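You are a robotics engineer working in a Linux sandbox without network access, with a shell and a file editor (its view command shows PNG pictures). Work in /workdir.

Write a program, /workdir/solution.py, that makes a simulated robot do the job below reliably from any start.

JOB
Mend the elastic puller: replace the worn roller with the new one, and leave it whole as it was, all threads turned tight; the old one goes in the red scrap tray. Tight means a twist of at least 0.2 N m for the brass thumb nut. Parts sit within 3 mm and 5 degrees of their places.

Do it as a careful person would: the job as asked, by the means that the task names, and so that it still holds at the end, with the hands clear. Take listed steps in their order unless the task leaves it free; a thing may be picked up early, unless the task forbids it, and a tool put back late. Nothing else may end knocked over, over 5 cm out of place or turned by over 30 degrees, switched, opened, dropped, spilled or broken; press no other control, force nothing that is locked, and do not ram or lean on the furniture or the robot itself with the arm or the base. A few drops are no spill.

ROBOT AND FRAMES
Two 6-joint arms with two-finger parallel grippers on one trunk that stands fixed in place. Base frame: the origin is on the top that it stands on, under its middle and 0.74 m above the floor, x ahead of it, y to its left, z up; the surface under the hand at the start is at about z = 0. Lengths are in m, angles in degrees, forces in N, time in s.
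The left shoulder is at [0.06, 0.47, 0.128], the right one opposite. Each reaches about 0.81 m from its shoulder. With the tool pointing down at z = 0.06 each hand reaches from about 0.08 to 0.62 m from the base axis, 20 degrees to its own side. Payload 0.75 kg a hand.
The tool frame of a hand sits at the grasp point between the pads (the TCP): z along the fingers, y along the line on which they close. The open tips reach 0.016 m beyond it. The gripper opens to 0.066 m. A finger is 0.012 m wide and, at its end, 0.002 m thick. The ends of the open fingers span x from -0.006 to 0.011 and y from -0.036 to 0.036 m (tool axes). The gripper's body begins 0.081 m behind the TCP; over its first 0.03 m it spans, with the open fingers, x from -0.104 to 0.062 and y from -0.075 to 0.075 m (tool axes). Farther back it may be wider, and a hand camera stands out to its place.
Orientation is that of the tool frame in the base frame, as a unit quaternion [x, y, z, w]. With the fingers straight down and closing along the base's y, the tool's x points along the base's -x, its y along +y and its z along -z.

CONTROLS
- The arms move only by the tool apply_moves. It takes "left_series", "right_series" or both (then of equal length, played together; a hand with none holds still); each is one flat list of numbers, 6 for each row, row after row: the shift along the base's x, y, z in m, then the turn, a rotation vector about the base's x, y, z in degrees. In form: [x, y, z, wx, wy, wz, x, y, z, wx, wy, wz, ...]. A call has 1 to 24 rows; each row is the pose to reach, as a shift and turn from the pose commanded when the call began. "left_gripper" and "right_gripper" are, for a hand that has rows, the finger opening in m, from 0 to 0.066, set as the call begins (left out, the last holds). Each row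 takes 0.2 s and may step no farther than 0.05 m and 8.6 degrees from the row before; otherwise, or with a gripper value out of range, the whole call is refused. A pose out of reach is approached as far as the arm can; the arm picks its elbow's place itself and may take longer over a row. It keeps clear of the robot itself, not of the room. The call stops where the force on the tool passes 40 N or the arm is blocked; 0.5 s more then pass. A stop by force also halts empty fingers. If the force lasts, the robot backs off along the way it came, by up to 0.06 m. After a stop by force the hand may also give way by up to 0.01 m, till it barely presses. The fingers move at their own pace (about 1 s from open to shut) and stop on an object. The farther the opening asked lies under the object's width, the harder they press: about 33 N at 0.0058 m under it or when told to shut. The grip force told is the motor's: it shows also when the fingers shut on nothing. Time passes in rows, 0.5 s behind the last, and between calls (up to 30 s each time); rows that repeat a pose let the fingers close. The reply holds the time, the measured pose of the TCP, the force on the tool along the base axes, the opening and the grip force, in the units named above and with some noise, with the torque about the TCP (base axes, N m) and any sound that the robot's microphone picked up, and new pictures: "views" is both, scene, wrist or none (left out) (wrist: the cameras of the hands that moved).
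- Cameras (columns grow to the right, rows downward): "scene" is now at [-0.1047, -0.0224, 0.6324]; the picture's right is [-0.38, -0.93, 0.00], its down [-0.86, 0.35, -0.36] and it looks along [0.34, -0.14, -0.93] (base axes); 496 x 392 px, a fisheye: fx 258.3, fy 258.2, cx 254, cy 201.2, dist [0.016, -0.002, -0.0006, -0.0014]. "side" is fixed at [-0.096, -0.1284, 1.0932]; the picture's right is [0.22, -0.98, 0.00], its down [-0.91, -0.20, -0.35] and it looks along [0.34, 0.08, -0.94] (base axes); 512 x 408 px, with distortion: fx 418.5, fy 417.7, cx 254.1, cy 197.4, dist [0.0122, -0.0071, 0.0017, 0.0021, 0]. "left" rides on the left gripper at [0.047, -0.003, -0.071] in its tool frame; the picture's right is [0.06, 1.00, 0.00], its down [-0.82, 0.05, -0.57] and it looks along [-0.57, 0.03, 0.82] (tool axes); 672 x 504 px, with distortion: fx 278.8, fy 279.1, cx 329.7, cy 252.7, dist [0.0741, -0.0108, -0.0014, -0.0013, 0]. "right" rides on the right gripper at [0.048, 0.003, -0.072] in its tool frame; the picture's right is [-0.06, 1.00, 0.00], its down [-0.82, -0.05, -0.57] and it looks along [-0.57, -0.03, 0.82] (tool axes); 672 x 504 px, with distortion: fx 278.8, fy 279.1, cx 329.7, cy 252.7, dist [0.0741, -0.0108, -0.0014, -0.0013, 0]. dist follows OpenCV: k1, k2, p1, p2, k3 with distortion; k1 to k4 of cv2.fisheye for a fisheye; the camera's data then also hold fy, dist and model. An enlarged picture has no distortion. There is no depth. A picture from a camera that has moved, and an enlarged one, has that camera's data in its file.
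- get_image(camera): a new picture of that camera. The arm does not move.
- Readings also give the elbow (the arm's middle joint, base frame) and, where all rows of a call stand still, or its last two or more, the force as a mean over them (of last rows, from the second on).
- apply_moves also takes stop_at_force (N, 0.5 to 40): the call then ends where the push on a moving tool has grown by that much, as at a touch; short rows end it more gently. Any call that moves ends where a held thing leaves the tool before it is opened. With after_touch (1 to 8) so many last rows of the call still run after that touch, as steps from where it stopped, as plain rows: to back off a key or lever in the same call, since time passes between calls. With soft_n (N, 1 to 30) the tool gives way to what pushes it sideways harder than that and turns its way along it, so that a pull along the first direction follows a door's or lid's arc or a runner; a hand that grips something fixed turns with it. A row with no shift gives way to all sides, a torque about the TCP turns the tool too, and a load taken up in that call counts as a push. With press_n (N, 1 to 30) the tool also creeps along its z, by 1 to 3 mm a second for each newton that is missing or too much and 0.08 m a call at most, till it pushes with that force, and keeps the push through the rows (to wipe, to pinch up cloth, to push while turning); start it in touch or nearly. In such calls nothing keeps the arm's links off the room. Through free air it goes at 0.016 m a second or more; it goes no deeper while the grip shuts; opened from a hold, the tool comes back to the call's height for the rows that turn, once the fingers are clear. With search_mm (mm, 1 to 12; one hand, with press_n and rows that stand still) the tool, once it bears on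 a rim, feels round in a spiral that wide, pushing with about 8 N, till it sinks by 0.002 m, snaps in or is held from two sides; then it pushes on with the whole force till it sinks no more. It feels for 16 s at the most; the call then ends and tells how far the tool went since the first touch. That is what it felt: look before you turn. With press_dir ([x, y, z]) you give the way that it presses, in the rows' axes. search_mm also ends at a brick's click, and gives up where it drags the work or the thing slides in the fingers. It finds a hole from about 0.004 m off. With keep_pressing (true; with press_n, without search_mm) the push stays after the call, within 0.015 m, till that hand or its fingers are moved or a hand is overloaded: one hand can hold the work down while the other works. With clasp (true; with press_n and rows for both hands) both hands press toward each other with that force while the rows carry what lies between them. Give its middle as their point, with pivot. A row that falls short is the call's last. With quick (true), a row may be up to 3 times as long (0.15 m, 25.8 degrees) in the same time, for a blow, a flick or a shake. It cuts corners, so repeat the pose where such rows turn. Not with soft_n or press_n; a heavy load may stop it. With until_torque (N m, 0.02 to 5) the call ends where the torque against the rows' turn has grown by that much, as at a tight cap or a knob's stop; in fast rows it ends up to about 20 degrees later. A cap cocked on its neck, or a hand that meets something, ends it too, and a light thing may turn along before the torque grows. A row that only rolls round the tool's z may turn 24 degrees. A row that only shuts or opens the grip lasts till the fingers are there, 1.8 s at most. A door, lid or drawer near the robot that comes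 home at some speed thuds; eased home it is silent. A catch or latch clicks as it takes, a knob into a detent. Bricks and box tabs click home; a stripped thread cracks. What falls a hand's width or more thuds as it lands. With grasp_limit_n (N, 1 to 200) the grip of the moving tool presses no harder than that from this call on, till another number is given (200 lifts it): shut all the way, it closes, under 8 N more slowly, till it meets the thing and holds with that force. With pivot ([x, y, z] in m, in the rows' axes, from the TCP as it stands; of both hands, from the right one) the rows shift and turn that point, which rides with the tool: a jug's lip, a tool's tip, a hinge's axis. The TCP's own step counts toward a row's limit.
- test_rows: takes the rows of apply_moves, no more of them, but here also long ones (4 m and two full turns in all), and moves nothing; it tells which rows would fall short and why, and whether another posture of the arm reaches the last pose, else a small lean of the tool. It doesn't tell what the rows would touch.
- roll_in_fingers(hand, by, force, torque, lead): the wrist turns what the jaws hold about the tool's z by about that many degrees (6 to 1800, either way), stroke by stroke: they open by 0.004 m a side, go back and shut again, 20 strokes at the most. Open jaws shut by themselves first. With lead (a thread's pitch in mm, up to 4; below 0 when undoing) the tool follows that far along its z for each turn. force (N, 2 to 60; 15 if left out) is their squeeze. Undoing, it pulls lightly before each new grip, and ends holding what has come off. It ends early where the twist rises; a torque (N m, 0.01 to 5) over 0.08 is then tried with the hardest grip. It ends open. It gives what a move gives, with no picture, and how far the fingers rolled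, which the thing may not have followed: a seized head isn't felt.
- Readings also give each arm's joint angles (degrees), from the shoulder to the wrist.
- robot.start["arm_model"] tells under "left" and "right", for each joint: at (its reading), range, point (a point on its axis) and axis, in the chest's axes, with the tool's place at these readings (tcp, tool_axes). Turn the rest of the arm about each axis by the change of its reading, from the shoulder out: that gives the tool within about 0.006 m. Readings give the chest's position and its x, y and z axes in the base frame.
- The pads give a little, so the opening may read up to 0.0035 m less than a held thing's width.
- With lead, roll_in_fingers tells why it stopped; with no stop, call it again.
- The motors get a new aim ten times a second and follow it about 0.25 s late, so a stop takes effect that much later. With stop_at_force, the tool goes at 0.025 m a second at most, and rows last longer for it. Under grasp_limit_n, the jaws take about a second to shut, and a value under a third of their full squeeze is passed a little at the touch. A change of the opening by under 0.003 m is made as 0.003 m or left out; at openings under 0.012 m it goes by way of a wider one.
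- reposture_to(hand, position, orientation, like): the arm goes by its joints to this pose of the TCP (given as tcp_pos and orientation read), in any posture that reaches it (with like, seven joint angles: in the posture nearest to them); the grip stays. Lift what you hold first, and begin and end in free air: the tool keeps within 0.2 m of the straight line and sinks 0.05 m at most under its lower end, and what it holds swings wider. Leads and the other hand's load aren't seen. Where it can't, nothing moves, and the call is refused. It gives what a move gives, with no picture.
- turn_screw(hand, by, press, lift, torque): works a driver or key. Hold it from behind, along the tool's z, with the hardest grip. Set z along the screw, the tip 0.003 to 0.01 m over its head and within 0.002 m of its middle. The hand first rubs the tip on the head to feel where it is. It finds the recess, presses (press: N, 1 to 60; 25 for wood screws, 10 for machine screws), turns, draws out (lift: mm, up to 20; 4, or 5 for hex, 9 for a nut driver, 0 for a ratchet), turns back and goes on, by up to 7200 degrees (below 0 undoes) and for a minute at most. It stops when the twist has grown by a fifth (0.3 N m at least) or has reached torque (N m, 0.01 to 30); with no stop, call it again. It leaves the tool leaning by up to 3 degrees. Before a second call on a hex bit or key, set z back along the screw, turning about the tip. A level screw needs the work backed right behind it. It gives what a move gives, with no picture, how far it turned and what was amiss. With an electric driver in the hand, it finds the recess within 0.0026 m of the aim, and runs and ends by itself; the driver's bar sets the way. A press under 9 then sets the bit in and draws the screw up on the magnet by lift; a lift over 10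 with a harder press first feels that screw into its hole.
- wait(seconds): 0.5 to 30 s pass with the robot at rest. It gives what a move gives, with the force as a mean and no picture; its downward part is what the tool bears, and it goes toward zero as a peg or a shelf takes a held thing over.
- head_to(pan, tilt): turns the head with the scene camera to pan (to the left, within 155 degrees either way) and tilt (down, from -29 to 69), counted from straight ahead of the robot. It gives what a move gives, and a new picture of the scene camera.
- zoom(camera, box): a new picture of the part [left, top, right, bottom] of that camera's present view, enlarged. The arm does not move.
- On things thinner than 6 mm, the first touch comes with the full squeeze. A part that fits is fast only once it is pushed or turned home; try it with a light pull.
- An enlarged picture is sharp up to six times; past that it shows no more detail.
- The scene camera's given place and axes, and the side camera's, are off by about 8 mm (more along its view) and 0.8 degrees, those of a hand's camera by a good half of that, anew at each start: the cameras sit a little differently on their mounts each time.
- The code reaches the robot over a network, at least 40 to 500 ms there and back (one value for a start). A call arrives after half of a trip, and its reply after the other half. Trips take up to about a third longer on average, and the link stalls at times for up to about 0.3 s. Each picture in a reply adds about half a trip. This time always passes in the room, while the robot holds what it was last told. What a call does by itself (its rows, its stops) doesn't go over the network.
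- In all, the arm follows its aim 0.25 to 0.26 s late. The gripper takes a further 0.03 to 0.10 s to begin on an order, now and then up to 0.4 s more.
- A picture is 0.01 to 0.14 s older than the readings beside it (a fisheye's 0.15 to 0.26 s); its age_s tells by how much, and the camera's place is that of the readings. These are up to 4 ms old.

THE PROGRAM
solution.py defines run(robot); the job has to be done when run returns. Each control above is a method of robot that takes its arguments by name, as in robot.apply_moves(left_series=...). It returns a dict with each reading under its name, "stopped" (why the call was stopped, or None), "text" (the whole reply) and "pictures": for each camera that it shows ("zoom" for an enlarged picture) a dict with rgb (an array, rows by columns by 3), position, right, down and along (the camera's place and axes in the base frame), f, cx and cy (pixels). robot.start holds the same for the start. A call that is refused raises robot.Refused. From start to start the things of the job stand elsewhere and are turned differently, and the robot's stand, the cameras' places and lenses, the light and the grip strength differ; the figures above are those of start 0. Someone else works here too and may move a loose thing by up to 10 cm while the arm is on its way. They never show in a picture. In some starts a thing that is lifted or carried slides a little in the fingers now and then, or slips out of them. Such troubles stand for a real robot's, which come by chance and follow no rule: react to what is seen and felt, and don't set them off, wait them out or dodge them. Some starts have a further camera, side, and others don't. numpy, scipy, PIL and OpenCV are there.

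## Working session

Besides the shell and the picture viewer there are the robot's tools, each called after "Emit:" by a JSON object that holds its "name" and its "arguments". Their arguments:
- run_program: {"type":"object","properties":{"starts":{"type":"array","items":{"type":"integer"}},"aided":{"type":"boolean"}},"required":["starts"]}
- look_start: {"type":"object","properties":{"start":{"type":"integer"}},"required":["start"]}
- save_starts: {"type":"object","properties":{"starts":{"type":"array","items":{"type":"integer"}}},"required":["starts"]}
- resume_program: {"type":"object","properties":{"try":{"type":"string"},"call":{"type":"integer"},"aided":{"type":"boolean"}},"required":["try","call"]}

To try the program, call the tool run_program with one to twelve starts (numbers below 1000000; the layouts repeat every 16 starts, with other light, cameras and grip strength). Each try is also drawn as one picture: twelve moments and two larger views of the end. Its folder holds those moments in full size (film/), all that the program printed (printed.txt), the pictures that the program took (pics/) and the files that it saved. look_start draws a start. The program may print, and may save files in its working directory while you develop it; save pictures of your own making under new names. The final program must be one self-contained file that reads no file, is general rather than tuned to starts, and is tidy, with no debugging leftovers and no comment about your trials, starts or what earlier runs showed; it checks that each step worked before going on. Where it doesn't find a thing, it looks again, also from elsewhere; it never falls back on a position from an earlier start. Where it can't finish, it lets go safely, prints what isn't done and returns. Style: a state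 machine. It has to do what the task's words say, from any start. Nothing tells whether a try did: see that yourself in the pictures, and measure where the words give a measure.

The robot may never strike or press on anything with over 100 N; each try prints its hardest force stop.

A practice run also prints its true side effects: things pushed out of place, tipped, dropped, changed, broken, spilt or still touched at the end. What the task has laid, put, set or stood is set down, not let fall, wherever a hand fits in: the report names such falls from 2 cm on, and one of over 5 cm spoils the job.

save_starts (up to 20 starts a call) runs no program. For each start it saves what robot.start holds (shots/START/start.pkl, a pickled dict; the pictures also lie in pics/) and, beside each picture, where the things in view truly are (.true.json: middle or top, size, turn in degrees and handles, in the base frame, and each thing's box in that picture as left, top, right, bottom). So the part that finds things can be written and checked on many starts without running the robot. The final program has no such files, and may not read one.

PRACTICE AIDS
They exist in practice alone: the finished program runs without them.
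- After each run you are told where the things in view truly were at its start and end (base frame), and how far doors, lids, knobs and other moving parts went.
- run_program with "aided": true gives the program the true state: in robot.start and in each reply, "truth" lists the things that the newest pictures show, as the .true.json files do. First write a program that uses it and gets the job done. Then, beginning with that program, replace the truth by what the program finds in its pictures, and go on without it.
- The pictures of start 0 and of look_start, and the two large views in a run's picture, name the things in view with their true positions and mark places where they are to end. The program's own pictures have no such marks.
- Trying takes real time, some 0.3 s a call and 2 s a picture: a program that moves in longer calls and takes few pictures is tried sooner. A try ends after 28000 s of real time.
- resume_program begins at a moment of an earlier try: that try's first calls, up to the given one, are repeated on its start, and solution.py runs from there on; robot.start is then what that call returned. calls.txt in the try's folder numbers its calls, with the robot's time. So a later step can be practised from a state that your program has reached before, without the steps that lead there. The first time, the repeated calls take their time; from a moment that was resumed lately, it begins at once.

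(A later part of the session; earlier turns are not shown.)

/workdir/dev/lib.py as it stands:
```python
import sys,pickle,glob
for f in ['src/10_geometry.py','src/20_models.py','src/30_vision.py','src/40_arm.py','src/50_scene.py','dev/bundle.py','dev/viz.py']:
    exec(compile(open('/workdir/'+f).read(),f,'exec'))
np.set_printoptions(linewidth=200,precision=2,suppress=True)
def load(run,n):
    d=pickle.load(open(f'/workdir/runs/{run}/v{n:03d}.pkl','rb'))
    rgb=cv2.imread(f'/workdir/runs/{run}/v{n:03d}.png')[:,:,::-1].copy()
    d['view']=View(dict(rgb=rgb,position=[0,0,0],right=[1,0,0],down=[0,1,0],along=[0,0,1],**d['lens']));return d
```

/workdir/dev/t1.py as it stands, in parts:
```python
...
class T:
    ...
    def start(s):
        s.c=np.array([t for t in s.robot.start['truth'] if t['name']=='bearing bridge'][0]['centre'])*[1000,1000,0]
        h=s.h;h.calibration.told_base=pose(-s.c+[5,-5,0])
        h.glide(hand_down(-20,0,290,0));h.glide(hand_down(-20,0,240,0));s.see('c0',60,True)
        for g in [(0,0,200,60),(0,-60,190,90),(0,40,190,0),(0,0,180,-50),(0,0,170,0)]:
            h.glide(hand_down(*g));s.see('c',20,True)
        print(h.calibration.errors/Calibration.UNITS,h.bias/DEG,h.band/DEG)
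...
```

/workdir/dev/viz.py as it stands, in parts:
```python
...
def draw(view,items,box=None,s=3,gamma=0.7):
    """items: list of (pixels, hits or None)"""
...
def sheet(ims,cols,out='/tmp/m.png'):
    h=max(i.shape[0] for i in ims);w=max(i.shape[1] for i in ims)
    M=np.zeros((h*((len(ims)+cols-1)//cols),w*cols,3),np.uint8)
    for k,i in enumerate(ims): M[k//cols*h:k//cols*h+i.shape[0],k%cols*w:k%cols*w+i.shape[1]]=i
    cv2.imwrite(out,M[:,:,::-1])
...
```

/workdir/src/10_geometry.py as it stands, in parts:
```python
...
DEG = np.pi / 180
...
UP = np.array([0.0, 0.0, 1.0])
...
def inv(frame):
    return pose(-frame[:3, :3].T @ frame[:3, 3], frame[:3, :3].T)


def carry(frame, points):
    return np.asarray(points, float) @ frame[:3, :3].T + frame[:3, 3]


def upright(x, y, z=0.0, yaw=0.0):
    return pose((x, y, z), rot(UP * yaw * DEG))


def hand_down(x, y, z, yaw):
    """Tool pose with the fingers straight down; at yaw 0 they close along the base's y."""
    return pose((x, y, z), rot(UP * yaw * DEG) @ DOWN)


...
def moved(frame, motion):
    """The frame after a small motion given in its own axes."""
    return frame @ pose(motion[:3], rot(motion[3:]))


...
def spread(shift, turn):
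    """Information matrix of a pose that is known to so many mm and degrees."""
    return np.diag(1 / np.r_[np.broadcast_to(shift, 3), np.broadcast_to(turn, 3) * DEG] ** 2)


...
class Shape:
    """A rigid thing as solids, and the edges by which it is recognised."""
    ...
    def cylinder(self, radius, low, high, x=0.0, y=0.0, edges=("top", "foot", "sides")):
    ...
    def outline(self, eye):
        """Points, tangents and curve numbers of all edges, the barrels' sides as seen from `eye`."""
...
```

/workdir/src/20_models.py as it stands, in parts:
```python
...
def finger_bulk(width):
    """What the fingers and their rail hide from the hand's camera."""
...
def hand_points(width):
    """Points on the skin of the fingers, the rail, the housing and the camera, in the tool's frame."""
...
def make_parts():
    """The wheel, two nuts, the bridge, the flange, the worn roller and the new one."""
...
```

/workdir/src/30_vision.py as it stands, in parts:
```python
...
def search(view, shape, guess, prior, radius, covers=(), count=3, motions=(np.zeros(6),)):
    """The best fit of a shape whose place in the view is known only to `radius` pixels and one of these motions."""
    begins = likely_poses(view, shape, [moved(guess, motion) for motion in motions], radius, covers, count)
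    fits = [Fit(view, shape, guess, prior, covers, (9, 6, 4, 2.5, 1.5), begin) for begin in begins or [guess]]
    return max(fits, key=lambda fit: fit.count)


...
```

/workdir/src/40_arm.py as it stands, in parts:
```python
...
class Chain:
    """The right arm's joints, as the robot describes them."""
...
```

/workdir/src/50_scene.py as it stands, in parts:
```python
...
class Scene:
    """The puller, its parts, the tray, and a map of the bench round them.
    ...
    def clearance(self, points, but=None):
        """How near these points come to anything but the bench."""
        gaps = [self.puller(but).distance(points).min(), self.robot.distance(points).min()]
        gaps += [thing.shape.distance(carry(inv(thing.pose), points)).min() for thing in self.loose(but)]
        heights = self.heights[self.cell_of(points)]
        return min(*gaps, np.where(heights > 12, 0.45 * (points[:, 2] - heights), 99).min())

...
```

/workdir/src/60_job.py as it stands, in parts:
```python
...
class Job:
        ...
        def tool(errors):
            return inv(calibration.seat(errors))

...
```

```bash
cd /workdir; for s in 17 19 20 21 22 23 24 25; do echo "#### $s"; grep '  cal' runs/020_start$s/log.txt | cut -c1-230; tail -9 runs/020_start$s/log.txt | grep -v '^ *File\|~~~\|^    ' | cut -c1-200; done
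```

```text
#### 17
  cal [ 0.12 -0.11  0.02  0.31 -1.62  1.23 -0.02 -0.01  2.01 -0.07  7.49 -0.18 -0.57 -0.37 -6.37 -7.84  0.76  0.05  0.09 -0.26] [-0.21  0.96  0.6  -0.17 -0.23 -0.13] [0.29 0.66 0.39 0.16 0.15 0.31]
  look 32 0.75 n876 res [0.   0.03 0.32] at [ -99.64 -151.61  309.47] yaw 90
  push [-41.22  18.93 298.34] F[-4.  -9.5 -7.2] T0.11 w66.0 g0
  look 34 0.76 n612 res [ 0.21  0.09 -0.19] at [-41.16  19.09 298.22] yaw 90
  found [('scrap tray', array([-123.,   15.,    0.]), 27), ('new roller', array([ 50., 126.,   0.]), -20)]
== 34 choose None t=89 real 150
== 34 take_off hand wheel t=89 real 150
  !call 35 apply_moves ['stops so far: 1, the hardest at 40 N', 'stopped in row 8 (right hand): the force on the tool passed its limit at 40 N (the readings are from after the stop) (hand on the other
take_off: a move was stopped: stopped in row 8 (right hand): the force on the tool passed its limit at 40 N (the readings are from after the stop) (hand on the other arm); the commanded pose is now th
== END 35 setbacks 1
#### 19
  cal [  1.37   0.05   0.09  -3.18  -3.08   4.52  -0.04  -0.01  -4.97   2.24   0.22   0.51  -0.26   0.   -16.49   8.72   0.7   -0.     0.04   0.91] [ 0.04  1.21  0.58  0.03  0.16 -0.04] [0.28 0.65 0.38 0.16 0.15 0.3 ]
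TypeError: 'NoneType' object is not subscriptable
#### 20
  cal [-0.39 -0.18  0.27  0.94 -1.43 -0.76 -0.06  0.01 -1.5   0.57  5.73  0.07  0.01  0.17 -1.1  -4.38  1.58  0.04  0.08  1.05] [-0.18  1.17  1.02 -0.29 -0.03 -0.12] [0.28 0.65 0.37 0.16 0.16 0.31]
  held 0.63 [ 1.57  0.01 17.77] vs grasp [-0.01  0.36  0.04  0.34 -0.02  0.  ] w27.7
== 46 set_down hand wheel t=113 real 180
  look 48 0.54 n28 res [-0.16 -0.06  0.01] at [-100.01  -50.72   55.93] yaw 165
  held 0.63 [ 1.47 -0.04 17.87] vs grasp [ 0.04  0.46 -0.06  0.42 -0.1   0.  ] w27.7
  slide True miss [ 0.94 -1.2   1.22] F[-0.6 -1.3 -0.9] T-0.01 w27.7 g33
  look 54 0.54 n31 res [-0.09 -0.03 -0.  ] at [-98.67 -55.95  62.86] yaw 165
  locate hand wheel 0.53 n95 [-95.95 -55.47  -0.06] d [ 0.05 -1.47 -0.06] yaw 75.0
set_down: the hand wheel is not where it was set down
== END 54 setbacks 1
#### 21
  cal [ -0.05   0.24  -0.26  -1.24  -1.6    2.46  -0.03   0.01   1.8    1.21  -1.99  -0.14   0.64  -0.48 -11.64  12.17  -0.78   0.02  -0.01   0.78] [-0.15  0.89  0.58 -0.02 -0.36  0.16] [0.28 0.64 0.38 0.16 0.15 0.3 ]
  grip [  0.4    1.39 137.13] F[2.  2.7 1.2] T-0.04 w27.9 g33
  push [  0.4    1.39 137.13] F[-2.5 -0.6 -7.8] T0.03 w27.9 g33
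  !call 44 apply_moves ['heard: pop'] None
  shake 1.0 [  0.65   1.27 153.78] F[ 3.4  4.9 -0.4] T0.09 w27.9 g34
  shake 2.5 [ -0.05   0.37 154.16] F[ 0.7  1.6 -1.6] T0.11 w27.9 g33
  shake 5.0 [ -0.25   0.27 154.46] F[-1.4 -1.4 -2.6] T0.07 w27.9 g33
  slide False miss [-0.64 -1.12 -3.54] F[-1.4 -1.4 -2.6] T0.07 w27.9 g33
take_off: the hand wheel does not come off
== END 50 setbacks 1
#### 22
  cal [ 0.34  0.18 -0.11 -0.2  -0.05 -0.4  -0.05 -0.   -3.2  -3.82  5.26 -0.06  0.17 -0.04  6.25 -1.14  0.19 -0.01 -0.02 -1.27] [-0.31  0.96  0.55  0.03  0.01 -0.05] [0.27 0.65 0.38 0.15 0.15 0.29]
TypeError: 'NoneType' object is not subscriptable
#### 23
  cal [ -0.5   -0.23   0.21   2.29  -0.72   0.26  -0.05  -0.    -5.17  -5.79   6.35   0.23  -0.25   0.16   7.82 -11.76   1.35   0.04   0.08  -1.25] [-0.14  1.04  0.79 -0.05 -0.06 -0.24] [0.28 0.65 0.39 0.16 0.16 0.3 ]
== 382 put_on flange t=680 real 768
  look 384 0.78 n306 res [-0.03  0.1   0.09] at [  0.49  -0.45 172.49] yaw 45
  held 0.74 [ 3.11 -0.07 19.25] vs grasp [ 0.63  0.29  0.01 -0.08  0.19 -0.  ] w44.5
  look 386 0.72 n295 res [-0.09  0.13  0.07] at [  2.12   1.85 158.86] yaw 45
  held 0.75 [ 3.11 -0.04 19.24] vs grasp [ 0.61  0.31  0.02 -0.02  0.2  -0.  ] w44.5
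  lined [  0.11  -0.19 131.84] tilt 0.3 F[ 1.2  1.1 -2.1] T-0.01 w44.5 g33
  dip 6.8 [  0.46   0.15 127.95] F[-1.  -1.2 -0.3] T0.03 w44.5 g33
put_on: the flange did not go onto the shaft
== END 396 setbacks 1
#### 24
  cal [ 0.86  0.58 -0.5  -5.91  0.54 -1.81 -0.08  0.01 -5.64 -2.34  3.09 -0.31  0.18 -0.17 -3.49 13.96 -0.41 -0.03 -0.01  1.4 ] [-0.11  1.09  1.   -0.01 -0.36 -0.29] [0.27 0.65 0.37 0.16 0.15 0.29]
  held 0.57 [ 1.89  0.02 17.9 ] vs grasp [-0.02  0.44  0.2   0.55 -0.05  0.  ] w27.9
== 50 set_down hand wheel t=115 real 172
  look 52 0.51 n25 res [ 0.22  0.11 -0.02] at [-99.75  -7.47  60.08] yaw 150
  held 0.73 [ 1.9  -0.03 17.87] vs grasp [ 0.03  0.42  0.23  0.65 -0.04  0.  ] w27.9
  slide True miss [0.4  1.34 0.81] F[1.1 1.9 1.8] T-0.01 w27.9 g33
  look 59 0.51 n29 res [ 0.17  0.26 -0.38] at [-97.54  -2.51  60.78] yaw 150
  locate hand wheel 0.51 n91 [-95.42  -4.97   0.12] d [0.58 1.03 0.12] yaw 60.0
set_down: the hand wheel is not where it was set down
== END 59 setbacks 1
#### 25
  cal [ -0.79  -0.09  -0.32   3.96  -1.7   -0.28  -0.08  -0.01   5.15   3.85  -2.41  -0.16   0.07  -0.16   2.73 -13.29   0.55   0.05   0.07  -0.26] [ 0.01  1.06  0.52  0.01  0.25 -0.01] [0.28 0.65 0.39 0.16 0.16 0.3 ]
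  held 0.59 [ 1.14 -0.19 18.61] vs grasp [ 0.19  0.72 -0.25  0.39 -0.01  0.  ] w28.1
== 50 set_down hand wheel t=119 real 179
  look 53 0.53 n29 res [-0.28  0.33 -0.15] at [ -96.87 -103.64   60.11] yaw -105
  held 0.60 [ 1.13 -0.21 18.7 ] vs grasp [ 0.21  0.73 -0.34  0.49 -0.13  0.  ] w28.1
  slide True miss [1.44 1.42 0.95] F[ 0.7  0.3 -0.9] T0.03 w28.1 g32
  look 58 0.50 n26 res [-0.32  0.33 -0.17] at [-92.55 -99.46  62.62] yaw -105
  locate hand wheel 0.55 n98 [-94.73 -99.96   0.01] d [1.27 2.04 0.01] yaw 165.0
set_down: the hand wheel is not where it was set down
== END 58 setbacks 1
```

```bash
cd /workdir; head -30 runs/020_start17/log.txt | cut -c1-330; for s in 19 22; do tail -16 runs/020_start$s/log.txt | head -4| cut -c1-200; done; echo; grep -h 'turn_home 0.[1-9]\|snap\|pop' runs/020_start*/log.txt | cut -c1-150; grep -h -B1 -A1 'snap' runs/020_start{18,26}/log.txt | cut -c1-150
```

```text
== 0 find_puller None t=0 real 0
  shake 0.0 [  17.95 -162.52  332.5 ] F[-0.7  1.2 -2. ] T-0.03 w66.0 g0
  look 5 0.78 n800 res [-0.01 -0.01  0.  ] at [-32.16 -22.07 239.48] yaw -1
  look 7 0.75 n677 res [-0.11 -0.11 -0.01] at [ -2.02  -0.74 204.22] yaw 60
  look 9 0.76 n820 res [ 0.04 -0.05 -0.1 ] at [ -2.59 -57.95 192.34] yaw 100
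  look 11 0.78 n744 res [-0.01  0.06 -0.01] at [  2.61  36.   187.03] yaw -0
  look 13 0.75 n675 res [0.08 0.11 0.02] at [  0.51   3.82 185.2 ] yaw -50
  look 16 0.73 n649 res [-0.03 -0.09  0.04] at [  2.24  -1.14 180.61] yaw 180
  cal [ 0.12 -0.11  0.02  0.31 -1.62  1.23 -0.02 -0.01  2.01 -0.07  7.49 -0.18 -0.57 -0.37 -6.37 -7.84  0.76  0.05  0.09 -0.26] [-0.21  0.96  0.6  -0.17 -0.23 -0.13] [0.29 0.66 0.39 0.16 0.15 0.31]
== 17 survey None t=44 real 62
  look 21 0.79 n752 res [0.09 0.17 0.14] at [-151.97  -81.16  309.63] yaw 0
  look 23 0.80 n913 res [ 0.15 -0.08  0.26] at [-81.05  30.65 299.02] yaw -0
  look 25 0.79 n696 res [ 0.4   0.05 -0.13] at [ 23.02 -23.59 306.72] yaw -0
  look 27 0.00 n0 res [ 0. -0.  0.] at [ 112.11 -108.49  306.77] yaw -0
  look 30 0.78 n922 res [ 0.18 -0.13 -0.02] at [  27.91 -221.    307.7 ] yaw 90
  look 32 0.75 n876 res [0.   0.03 0.32] at [ -99.64 -151.61  309.47] yaw 90
  push [-41.22  18.93 298.34] F[-4.  -9.5 -7.2] T0.11 w66.0 g0
  look 34 0.76 n612 res [ 0.21  0.09 -0.19] at [-41.16  19.09 298.22] yaw 90
  found [('scrap tray', array([-123.,   15.,    0.]), 27), ('new roller', array([ 50., 126.,   0.]), -20)]
== 34 choose None t=89 real 150
== 34 take_off hand wheel t=89 real 150
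  !call 35 apply_moves ['stops so far: 1, the hardest at 40 N', 'stopped in row 8 (right hand): the force on the tool passed its limit at 40 N (the readings are from after the stop) (hand on the other arm); the commanded pose is now the measured one'] stopped in row 8 (right hand): the force on the tool passed its limit at 40 N 
take_off: a move was stopped: stopped in row 8 (right hand): the force on the tool passed its limit at 40 N (the readings are from after the stop) (hand on the other arm); the commanded pose is now the measured one
== END 35 setbacks 1
  held 0.90 [ 1.76  0.13 29.5 ] vs grasp [ 0.36 -0.14 -0.27  0.06 -0.53 -0.36] w38.5
== 392 put_on new roller t=755 real 823
Traceback (most recent call last):
  File "solution.py", line 1535, in run
  held 0.88 [ 2.14  0.04 30.  ] vs grasp [ 0.4   0.15 -0.11  0.16 -0.29  0.11] w38.5
== 345 put_on new roller t=660 real 758
Traceback (most recent call last):
  File "solution.py", line 1535, in run

  !call 46 apply_moves ['heard: pop'] None
  turn_home 0.43 drag 0.14 j6 -72 [  0.07 -54.86 139.21] F[-0.2 -1.2 -0.5] T0.57 w23.8 g33
  turn_home 0.36 drag 0.12 j6 -52 [ -0.3   53.02 138.61] F[1.8 1.8 1.4] T0.48 w23.8 g33
== 694 snap_on hand wheel t=1272 real 1378
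  !call 707 apply_moves ['heard: snap'] None
  !call 45 apply_moves ['heard: pop'] None
  !call 41 apply_moves ['heard: pop'] None
  !call 44 apply_moves ['heard: pop'] None
  !call 42 apply_moves ['heard: pop'] None
  !call 46 apply_moves ['heard: pop'] None
  !call 43 apply_moves ['heard: pop'] None
  !call 46 apply_moves ['heard: pop'] None
  !call 44 apply_moves ['heard: pop'] None
  turn_home 0.35 drag 0.13 j6 -81 [  0.1  -53.75 139.1 ] F[ 1.9  0.4 -0.4] T0.48 w24.7 g33
  turn_home 0.32 drag 0.14 j6 -53 [ -0.21  54.39 139.94] F[1.6 1.9 0.6] T0.27 w24.0 g33
== 685 snap_on hand wheel t=1120 real 1223
  !call 696 apply_moves ['heard: snap'] None
  dip 7.1 [ -0.     0.23 125.29] F[3.6 3.3 0.5] T0.02 w28.5 g33
== 694 snap_on hand wheel t=1272 real 1378
  push [  2.13   0.37 139.08] F[-3.8 -2.2  7.4] T-0.04 w28.5 g33
--
  push [  2.11  -0.01 138.94] F[ -9.4 -11.3  20.5] T0.04 w28.5 g33
  !call 707 apply_moves ['heard: snap'] None
  push [  1.99  -0.21 138.11] F[ -9.4 -10.   22.5] T0.02 w28.5 g33
--
  dip 7.6 [  0.2   -0.57 126.46] F[-1.  -0.5  0.5] T0.07 w28.6 g33
== 685 snap_on hand wheel t=1120 real 1223
  push [  0.3    2.79 138.65] F[ 0.8  2.5 10. ] T-0.02 w28.6 g33
--
  push [  0.18   2.63 138.47] F[-5.7 -8.2 15.1] T0.00 w28.3 g33
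  !call 696 apply_moves ['heard: snap'] None
  push [ -0.32   2.42 137.66] F[ -5.9 -11.3  17.2] T0.05 w28.3 g33
```

View /workdir/runs/020_start17/film.png

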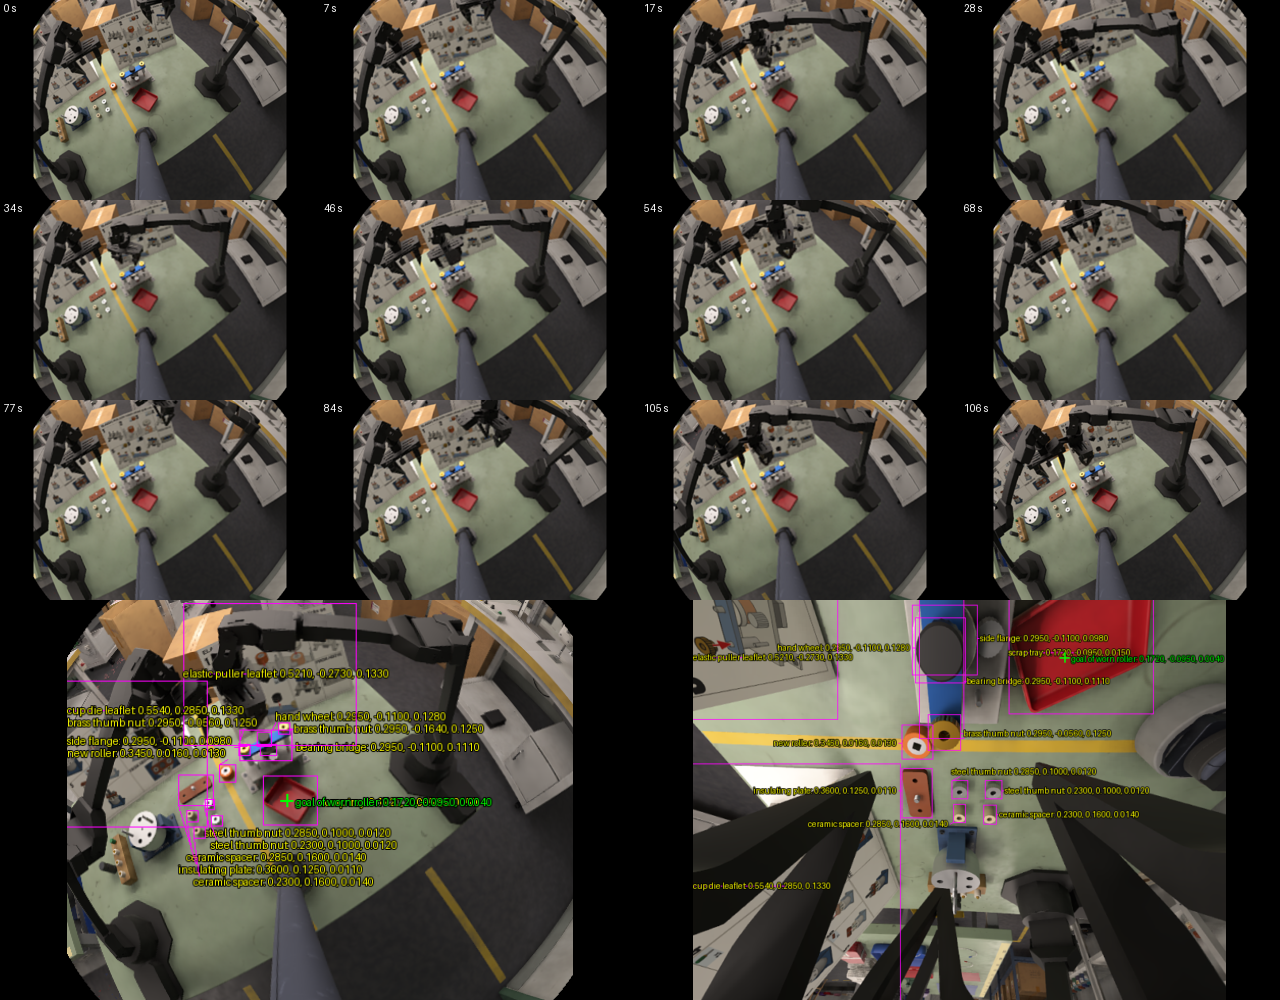

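```bash
cd /workdir
python3 - <<'EOF'
import pickle,glob,numpy as np
np.set_printoptions(precision=2,suppress=True,linewidth=200)
for f in sorted(glob.glob('shots/*/start.pkl'),key=lambda s:int(s.split('/')[1])):
    d=pickle.load(open(f,'rb'))
    print(f.split('/')[1],np.array(d['left_tcp_pos']),np.array(d['left_orientation']),np.array(d['right_tcp_pos']),np.array(d['right_orientation']),d['head pan, tilt'] if 'head pan, tilt' in d else '', list(d['pictures']))
EOF
head -3 runs/020_start17/calls.txt | cut -c1-300
```

```text
0 [0.4  0.47 0.28] [ 0.    1.    0.   -0.01] [ 0.35 -0.39  0.29] [ 0.    1.   -0.   -0.01] [-22.1, 68.8] ['scene', 'right', 'left', 'side']
1 [0.3  0.47 0.32] [ 0.    1.    0.   -0.01] [ 0.28 -0.21  0.32] [-0.    1.   -0.01 -0.01] [-10.2, 68.8] ['scene', 'right', 'left', 'side']
2 [0.3  0.47 0.33] [ 0.    1.    0.   -0.01] [ 0.31 -0.29  0.33] [-0.    1.   -0.01 -0.01] [-18.7, 56.2] ['scene', 'right', 'left', 'side']
3 [0.4  0.47 0.28] [ 0.    1.    0.   -0.01] [ 0.37 -0.47  0.29] [ 0.    1.    0.   -0.01] [-7.8, 62.0] ['scene', 'right', 'left', 'side']
4 [0.3  0.47 0.33] [ 0.    1.    0.   -0.01] [ 0.33 -0.35  0.33] [ 0.    1.   -0.   -0.01] [-12.9, 59.7] ['scene', 'right', 'left', 'side']
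5 [0.3  0.47 0.32] [ 0.    1.    0.   -0.01] [ 0.28 -0.31  0.34] [ 0.    1.   -0.01 -0.01] [-22.0, 68.8] ['scene', 'right', 'left', 'side']
6 [0.3  0.47 0.32] [ 0.    1.    0.   -0.01] [ 0.3  -0.3   0.35] [-0.    1.   -0.01 -0.01] [-16.6, 61.4] ['scene', 'right', 'left', 'side']
7 [0.3  0.47 0.32] [ 0.    1.    0.   -0.01] [ 0.29 -0.38  0.35] [ 0.    1.   -0.   -0.01] [-45.5, 48.7] ['scene', 'right', 'left', 'side']
8 [0.3  0.47 0.32] [ 0.    1.    0.   -0.01] [ 0.32 -0.39  0.34] [ 0.    1.   -0.   -0.01] [-19.1, 68.8] ['scene', 'right', 'left', 'side']
9 [0.4  0.47 0.28] [-0.    1.    0.   -0.01] [ 0.36 -0.37  0.29] [ 0.    1.   -0.   -0.01] [-25.6, 39.9] ['scene', 'right', 'left', 'side']
10 [0.3  0.47 0.33] [ 0.    1.    0.   -0.01] [ 0.28 -0.31  0.33] [-0.    1.   -0.01 -0.01] [-1.6, 68.8] ['scene', 'right', 'left', 'side']
11 [0.3  0.47 0.32] [ 0.    1.    0.   -0.01] [ 0.26 -0.39  0.38] [ 0.    1.   -0.   -0.01] [-24.0, 68.8] ['scene', 'right', 'left', 'side']
12 [0.3  0.47 0.32] [ 0.    1.    0.   -0.01] [ 0.28 -0.31  0.33] [-0.    1.   -0.01 -0.01] [-49.2, 53.2] ['scene', 'right', 'left', 'side']
13 [0.4  0.47 0.28] [ 0.    1.    0.   -0.01] [ 0.31 -0.32  0.29] [-0.    1.   -0.01 -0.01] [-5.4, 68.8] ['scene', 'right', 'left', 'side']
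14 [0.3  0.47 0.32] [ 0.    1.    0.   -0.01] [ 0.29 -0.38  0.34] [ 0.    1.   -0.   -0.01] [11.8, 44.4] ['scene', 'right', 'left', 'side']
15 [0.4  0.47 0.28] [ 0.    1.    0.   -0.01] [ 0.37 -0.31  0.29] [-0.    1.   -0.01 -0.01] [-33.5, 68.8] ['scene', 'right', 'left', 'side']
1 4.2 s reposture_to
2 7.0 s apply_moves
3 10.7 s apply_moves
```

Emit:
{"name": "save_starts", "arguments": {"starts": [17,33,49,21,37,40,41,42,43,44,45,46,47,48,50,51]}}

```text
shots/17: start.pkl, pics/000_scene.true.json, pics/000_right.true.json, pics/000_left.true.json, pics/000_side.true.json
shots/33: start.pkl, pics/000_scene.true.json, pics/000_right.true.json, pics/000_left.true.json, pics/000_side.true.json
shots/49: start.pkl, pics/000_scene.true.json, pics/000_right.true.json, pics/000_left.true.json, pics/000_side.true.json
shots/21: start.pkl, pics/000_scene.true.json, pics/000_right.true.json, pics/000_left.true.json, pics/000_side.true.json
shots/37: start.pkl, pics/000_scene.true.json, pics/000_right.true.json, pics/000_left.true.json, pics/000_side.true.json
shots/40: start.pkl, pics/000_scene.true.json, pics/000_right.true.json, pics/000_left.true.json, pics/000_side.true.json
shots/41: start.pkl, pics/000_scene.true.json, pics/000_right.true.json, pics/000_left.true.json, pics/000_side.true.json
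shots/42: start.pkl, pics/000_scene.true.json, pics/000_right.true.json, pics/000_left.true.json, pics/000_side.true.json
shots/43: start.pkl, pics/000_scene.true.json, pics/000_right.true.json, pics/000_left.true.json, pics/000_side.true.json
shots/44: start.pkl, pics/000_scene.true.json, pics/000_right.true.json, pics/000_left.true.json, pics/000_side.true.json
shots/45: start.pkl, pics/000_scene.true.json, pics/000_right.true.json, pics/000_left.true.json, pics/000_side.true.json
shots/46: start.pkl, pics/000_scene.true.json, pics/000_right.true.json, pics/000_left.true.json, pics/000_side.true.json
shots/47: start.pkl, pics/000_scene.true.json, pics/000_right.true.json, pics/000_left.true.json, pics/000_side.true.json
shots/48: start.pkl, pics/000_scene.true.json, pics/000_right.true.json, pics/000_left.true.json, pics/000_side.true.json
shots/50: start.pkl, pics/000_scene.true.json, pics/000_right.true.json, pics/000_left.true.json, pics/000_side.true.json
shots/51: start.pkl, pics/000_scene.true.json, pics/000_right.true.json, pics/000_left.true.json, pics/000_side.true.json
```

```bash
cd /workdir; python3 - <<'EOF'
import pickle,glob,numpy as np
np.set_printoptions(precision=2,suppress=True,linewidth=200)
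for f in sorted(glob.glob('shots/*/start.pkl'),key=lambda s:int(s.split('/')[1])):
    if int(f.split('/')[1])<16: continue
    d=pickle.load(open(f,'rb'))
    print(f.split('/')[1],np.array(d['left_tcp_pos']),np.array(d['left_orientation']),np.array(d['right_tcp_pos']),np.array(d['right_joint angles']).round(),d['head pan, tilt'], len(d['pictures']))
EOF
grep -c . runs/020_start17/calls.txt; ls runs/020_start17/ runs/020_start17/pics | head -60 | tr '\n' ' '
```

```text
17 [0.29 0.04 0.28] [ 0.    1.    0.01 -0.01] [ 0.31 -0.28  0.34] [ 37.  -4.   0.  74.  -0. 112.  37.] [-33.2, 67.8] 4
21 [0.3  0.47 0.33] [ 0.    1.    0.   -0.01] [ 0.32 -0.39  0.33] [ 17. -12.   0.  83.  -0. 110.  17.] [-18.7, 68.8] 4
33 [0.4  0.47 0.28] [ 0.    1.    0.   -0.01] [ 0.28 -0.21  0.29] [ 49.  -2.   0.  82.   0. 102.  49.] [23.7, 61.4] 4
37 [0.3  0.47 0.32] [ 0.    1.    0.   -0.01] [ 0.3  -0.36  0.36] [ 25. -12.   0.  76.  -0. 116.  25.] [13.6, 68.8] 4
40 [0.4  0.47 0.28] [ 0.    1.    0.   -0.01] [ 0.31 -0.28  0.29] [ 37.  -7.   0.  87.   0. 101.  37.] [-34.6, 48.5] 4
41 [0.4  0.47 0.28] [-0.    1.    0.   -0.01] [ 0.36 -0.31  0.29] [ 29.  -1.   0.  80.  -0. 102.  29.] [-46.3, 49.3] 4
42 [0.3  0.47 0.32] [ 0.    1.    0.   -0.01] [ 0.3  -0.29  0.34] [ 37.  -7.   0.  77.  -0. 112.  36.] [2.6, 56.1] 4
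43 [0.4  0.47 0.28] [ 0.    1.    0.   -0.01] [ 0.28 -0.35  0.29] [ 29. -18.   0.  98.   0. 102.  28.] [15.8, 68.8] 4
44 [0.4  0.47 0.28] [ 0.01  1.    0.   -0.01] [ 0.35 -0.43  0.29] [  7. -11.   0.  91.  -0. 101.   7.] [14.6, 44.0] 4
45 [0.3  0.47 0.32] [ 0.    1.    0.   -0.01] [ 0.28 -0.37  0.33] [ 24. -19.   0.  91.   0. 109.  23.] [-0.1, 68.8] 4
46 [0.4  0.47 0.28] [ 0.    1.    0.   -0.01] [ 0.34 -0.48  0.29] [ -2. -14.   0.  94.  -0. 101.  -2.] [-33.5, 68.8] 4
47 [0.4  0.47 0.28] [ 0.    1.    0.   -0.01] [ 0.3  -0.36  0.29] [ 24. -16.   0.  96.   0. 101.  24.] [-38.3, 68.8] 4
48 [0.4  0.47 0.28] [ 0.    1.    0.   -0.01] [ 0.36 -0.36  0.29] [ 20.  -6.   0.  86.   0. 101.  19.] [8.9, 68.8] 4
49 [0.29 0.05 0.28] [ 0.    1.    0.01 -0.01] [ 0.28 -0.21  0.29] [ 49.  -2.   0.  82.   0. 102.  49.] [-35.1, 64.0] 4
50 [0.3  0.47 0.32] [ 0.    1.    0.   -0.01] [ 0.29 -0.3   0.33] [ 36. -10.   0.  82.  -0. 109.  36.] [-8.3, 68.8] 4
51 [0.3  0.47 0.32] [ 0.    1.    0.   -0.01] [ 0.3  -0.29  0.32] [ 36.  -9.   0.  82.   0. 108.  36.] [-10.0, 68.8] 4
35
runs/020_start17/: c0000.pkl c0017.pkl c0034.pkl calls.txt film film.png log.txt pics printed.txt solution.py v005.pkl v005.png v007.pkl v007.png v009.pkl v009.png v011.pkl v011.png v013.pkl v013.png v016.pkl v016.png v021.pkl v021.png v023.pkl v023.png v025.pkl v025.png v027.pkl v027.png v030.pkl v030.png v032.pkl v032.png v034.pkl v034.png  runs/020_start17/pics: 000_left.json 000_left.png 000_right.json 000_right.png 000_scene.json 000_scene.png 000_side.json 000_side.png 005_right.json 005_right.png 006_right.json 006_right.png 010_right.json 010_right.png 012_right.json 012_right.png 015_right.json 015_right.png 017_right.json 017_right.png 022_right.json 
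```

```bash
cd /workdir; cat > dev/anom.py <<'EOF'
import sys,re,glob,numpy as np
# prints only unusual lines of the logs
for run in sys.argv[1:]:
  for f in sorted(glob.glob(f'/workdir/runs/{run}*/log.txt')):
    print('####',f.split('/')[-2]);state=''
    for l in open(f):
        l=l.rstrip();v=[float(x) for x in re.findall(r'-?\d+\.?\d*',l)]
        show=False
        if l.startswith('== END'): print('  ',l,state[state.find('t='):])
        elif l.startswith('=='): state=l
        elif l.startswith('  held'): show=v[0]<0.6 or max(map(abs,v[4:7]))>1.3 or max(map(abs,v[7:10]))>1.5
        elif l.startswith('  locate'): show=v[0]<0.62 or max(map(abs,v[5:8]))>3.5
        elif l.startswith('  slide False'): show=True
        elif l.startswith('  go False'): show=max(map(abs,v[1:3]))>0.9 or abs(v[3])>2
        elif l.startswith('  !call'): show='pop' not in l and 'snap' not in l
        elif l.startswith('  turn_home'): show=0<v[0]<0.33
        elif l.startswith('  shake'): show=v[0]>2
        elif not l.startswith('  '): show=True
        elif l.startswith('  *'): show=True
        if show: print('  ',state[3:state.find('t=')],'|',l[:170])
EOF
python3 dev/anom.py 020_start18 020_start19 020_start22 020_start23 020_start26 | grep -v 'hand wheel |   \(held\|locate\)'
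```

```text
#### 020_start18
   283 set_down flange  |   held 0.57 [ 2.68  0.46 18.57] vs grasp [-0.55  0.21 -0.28 -0.1   0.12  0.  ] w44.1
   336 put_on new roller  |   shake 2.5 [  1.72   1.37 114.87] F[-1.5 -2.3  1.2] T0.16 w38.2 g33
   336 put_on new roller  |   shake 5.0 [  1.93   1.37 112.24] F[0.9 0.7 2.4] T0.04 w38.2 g33
   == END 712 setbacks 0 t=1303 real 1418
#### 020_start19
   165 take_off left thumb nut  |   go False 13 [ 0.5   1.23 -0.29]
   392 put_on new roller  | Traceback (most recent call last):
   392 put_on new roller  | TypeError: 'NoneType' object is not subscriptable
#### 020_start22
   345 put_on new roller  | Traceback (most recent call last):
   345 put_on new roller  | TypeError: 'NoneType' object is not subscriptable
#### 020_start23
   50 set_down hand wheel  |   locate hand wheel 0.56 n99 [-94.15  19.71   0.12] d [1.85 1.71 0.12] yaw 105.0
   382 put_on flange  | put_on: the flange did not go onto the shaft
   == END 396 setbacks 1 t=680 real 768
#### 020_start26
   49 set_down hand wheel  |   locate hand wheel 0.61 n108 [-96.83 -76.85   0.27] d [-0.83  1.15  0.27] yaw 90.0
   551 tighten left thumb nut  |   turn_home 0.32 drag 0.14 j6 -53 [ -0.21  54.39 139.94] F[1.6 1.9 0.6] T0.27 w24.0 g33
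   == END 701 setbacks 0 t=1144 real 1251
```

```bash
cd /workdir; cat > dev/w1.py <<'EOF'
exec(open('/workdir/dev/lib.py').read())
ims=[]
parts=make_parts();wh=parts[0]
for run,n,held in [('020_start20',54,0),('020_start24',59,0),('020_start25',58,0),('020_start24',50,1),('020_start25',53,1),('016_start0',57,0)]:
    d=load(run,n);v=d['view'];cam=d['tool']@d['seat'];tool=inv(d['seat'])
    cov=[(finger_bulk(d['width']),tool,1.5)]
    if held: g=tool@d['grasped']
    else:
        g=inv(cam)@upright(*(d['tool']@d['grasped'])[:2,3],0)
    f=search(v,wh.shape,g,spread((3,3,.7),.7),20,cov)
    c=f.outline.pixels.mean(0).astype(int);r=75
    box=(c[0]-r,max(0,c[1]-r),c[0]+r,max(0,c[1]-r)+2*r)
    print(run,n,f.share,[(k,round(f.hits[f.outline.numbers==k].mean(),2),(f.outline.numbers==k).sum()) for k in sorted(set(f.outline.numbers))])
    ims.append(draw(v,[(f.outline.pixels,f.hits)],box,3,0.55))
sheet(ims,3)
EOF
python3 dev/w1.py | sed 's/np.int64//g;s/np.float64//g'
```

```text
020_start20 54 0.53253347 [((0), np.float32(0.69), (64)), ((1), np.float32(0.92), (28)), ((2), np.float32(0.17), (64)), ((3), np.float32(1.0), (11)), ((4), np.float32(0.24), (11))]
020_start24 59 0.5138077 [((0), np.float32(0.79), (64)), ((1), np.float32(0.35), (27)), ((2), np.float32(0.31), (64)), ((3), np.float32(0.91), (11)), ((4), np.float32(0.09), (11))]
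020_start25 58 0.56684977 [((0), np.float32(0.6), (64)), ((1), np.float32(0.89), (30)), ((2), np.float32(0.32), (64)), ((3), np.float32(1.0), (11)), ((4), np.float32(0.5), (11))]
020_start24 50 0.59889776 [((0), np.float32(0.6), (50)), ((1), np.float32(0.48), (21)), ((2), np.float32(0.64), (64))]
020_start25 53 0.6137771 [((0), np.float32(0.56), (48)), ((1), np.float32(0.95), (21)), ((2), np.float32(0.54), (64))]
016_start0 57 0.668799 [((0), np.float32(0.9), (64)), ((1), np.float32(0.96), (28)), ((2), np.float32(0.19), (64)), ((3), np.float32(1.0), (11)), ((4), np.float32(1.0), (11))]
```

View /tmp/m.png

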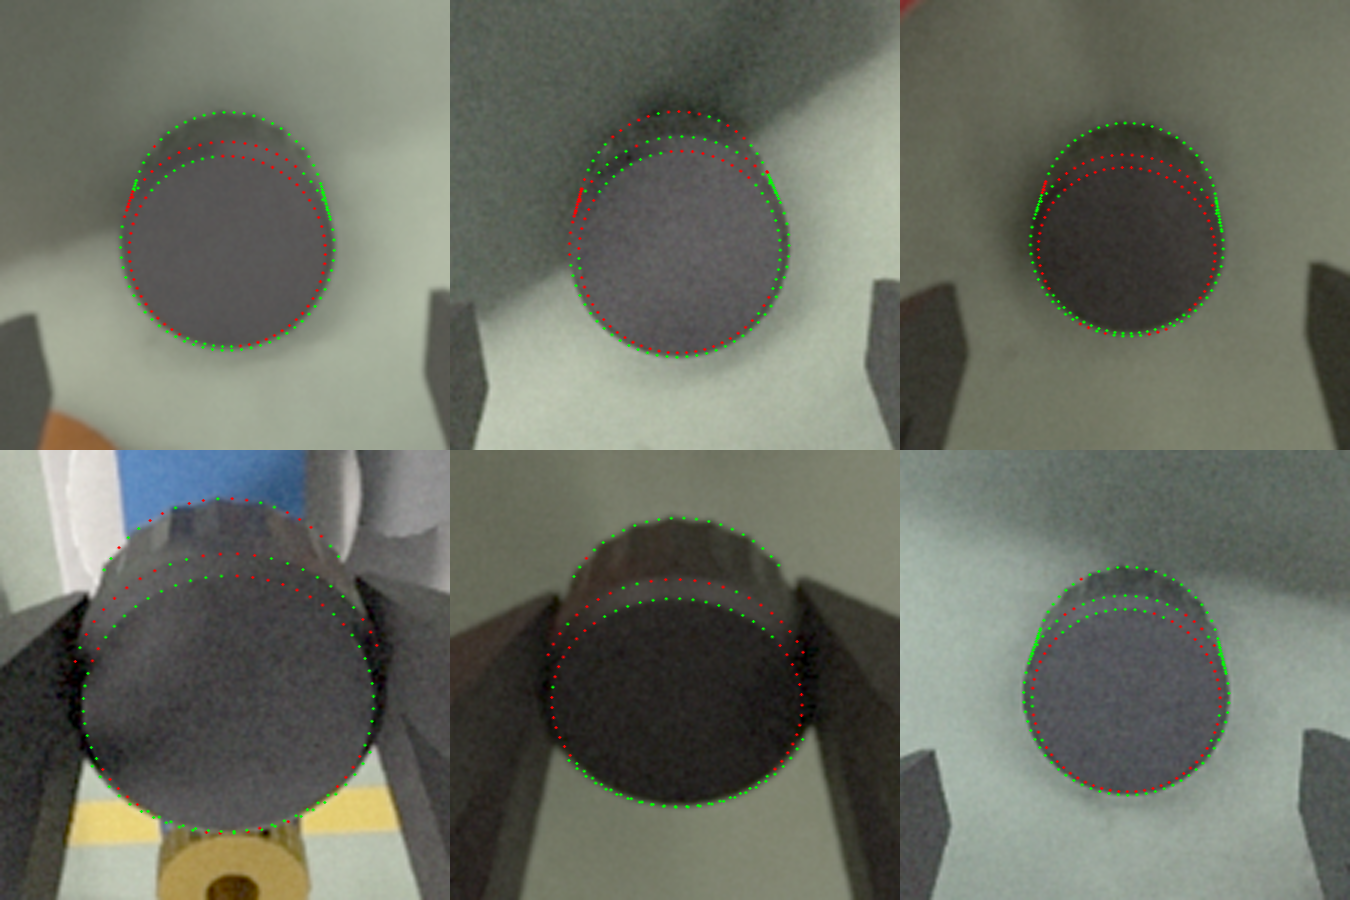

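```bash
cd /workdir; for s in 18 19 20 21 22 23 24 25 26; do echo -n "$s: "; grep -B1 'heard: pop' runs/020_start$s/log.txt | head -1 | cut -c1-100; done
cat > dev/r1.py <<'EOF'
exec(open('/workdir/dev/lib.py').read())
st=pickle.load(open('/workdir/shots/17/start.pkl','rb'));ch=Chain(st);print(ch.limits/DEG,ch.wrist,ch.points,ch.axes)
sc=Scene();sc.robot=Shape().cylinder(5,0,5,900,900)
P=sc.parts
def room(part,yaw,extra=12):
    tool=moved(hand_down(*part.home[:2,3],part.home[2,3]+part.grasp[1]+1,yaw),[-part.grasp[0],0,0,0,0,0])
    pts=carry(tool,hand_points(part.width+extra));return sc.clearance(np.vstack([pts+UP*r for r in (0,8,20,40,70,110)]),part)
for k in (0,1,3,4,5):
    for i,p in enumerate(P): p.fitted=k<=i<6
    print(P[k].name,np.array([room(P[k],y) for y in range(-180,180,15)]).round().astype(int))
print(np.array([room(P[5],y,8) for y in range(-180,180,15)]).round().astype(int))
EOF
python3 dev/r1.py
```

```text
18:   push [ -0.38   3.   137.24] F[ -1.4  -4.2 -13.6] T-0.02 w28.1 g34
19:   push [  0.08   1.91 136.47] F[-3.7 -2.3 -9.4] T-0.01 w27.9 g33
20:   grip [  0.36   1.95 136.81] F[-1.  -2.5  0.1] T0.06 w27.7 g33
21:   push [  0.4    1.39 137.13] F[-2.5 -0.6 -7.8] T0.03 w27.9 g33
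22:   grip [  0.05   2.08 137.06] F[ 1.2  1.1 -0.6] T0.06 w28.0 g33
23:   push [ -0.14   2.57 137.08] F[  1.9   2.6 -11. ] T0.01 w27.9 g33
24:   push [ -0.06   2.29 137.19] F[ -3.1  -2.7 -18. ] T0.03 w27.9 g32
25:   grip [  0.4    1.88 137.36] F[3.5 4.1 2.4] T-0.04 w28.1 g33
26:   grip [  0.18   1.29 137.33] F[-1.6 -0.9  0.2] T-0.01 w28.3 g34
[[-175.  175.]
 [-104.   70.]
 [   2.  178.]
 [-175.  175.]
 [-105.  126.]
 [-175.  175.]] [  -0.08    0.02 -199.73] [[  60.1 -470.1   80. ]
 [  60.1 -470.1  128. ]
 [  88.6 -448.6  431.8]
 [ 237.7 -336.   503.1]
 [ 312.3 -279.7  538.8]
 [ 310.  -282.   339.1]] [[ 0.    0.    1.  ]
 [-0.6   0.8   0.  ]
 [-0.6   0.8   0.  ]
 [ 0.75  0.56  0.36]
 [-0.6   0.8  -0.  ]
 [-0.01 -0.01 -1.  ]]
hand wheel [6 6 6 6 6 6 8 6 6 6 6 6 6 6 6 6 6 6 8 6 6 6 6 6]
right thumb nut [8 8 8 8 8 8 8 8 8 8 8 8 8 8 8 8 8 8 8 8 8 8 8 8]
bridge [5 5 5 5 5 5 5 5 5 5 5 5 5 5 5 5 5 5 5 5 5 5 5 5]
flange [ 6  5  7 10  5  5  5  5  5  7  7  5  6  5  7  7  5  5  5  5  5 10  7  5]
worn roller [ 4  2  3  6 -1 -6 -6 -6 -2  5  3  2  4  2  3  5 -2 -6 -6 -6 -1  6  3  2]
[ 6  4  4  6 -1 -5 -5 -6 -2  4  4  4  6  4  4  4 -2 -6 -5 -5 -1  6  4  4]
```

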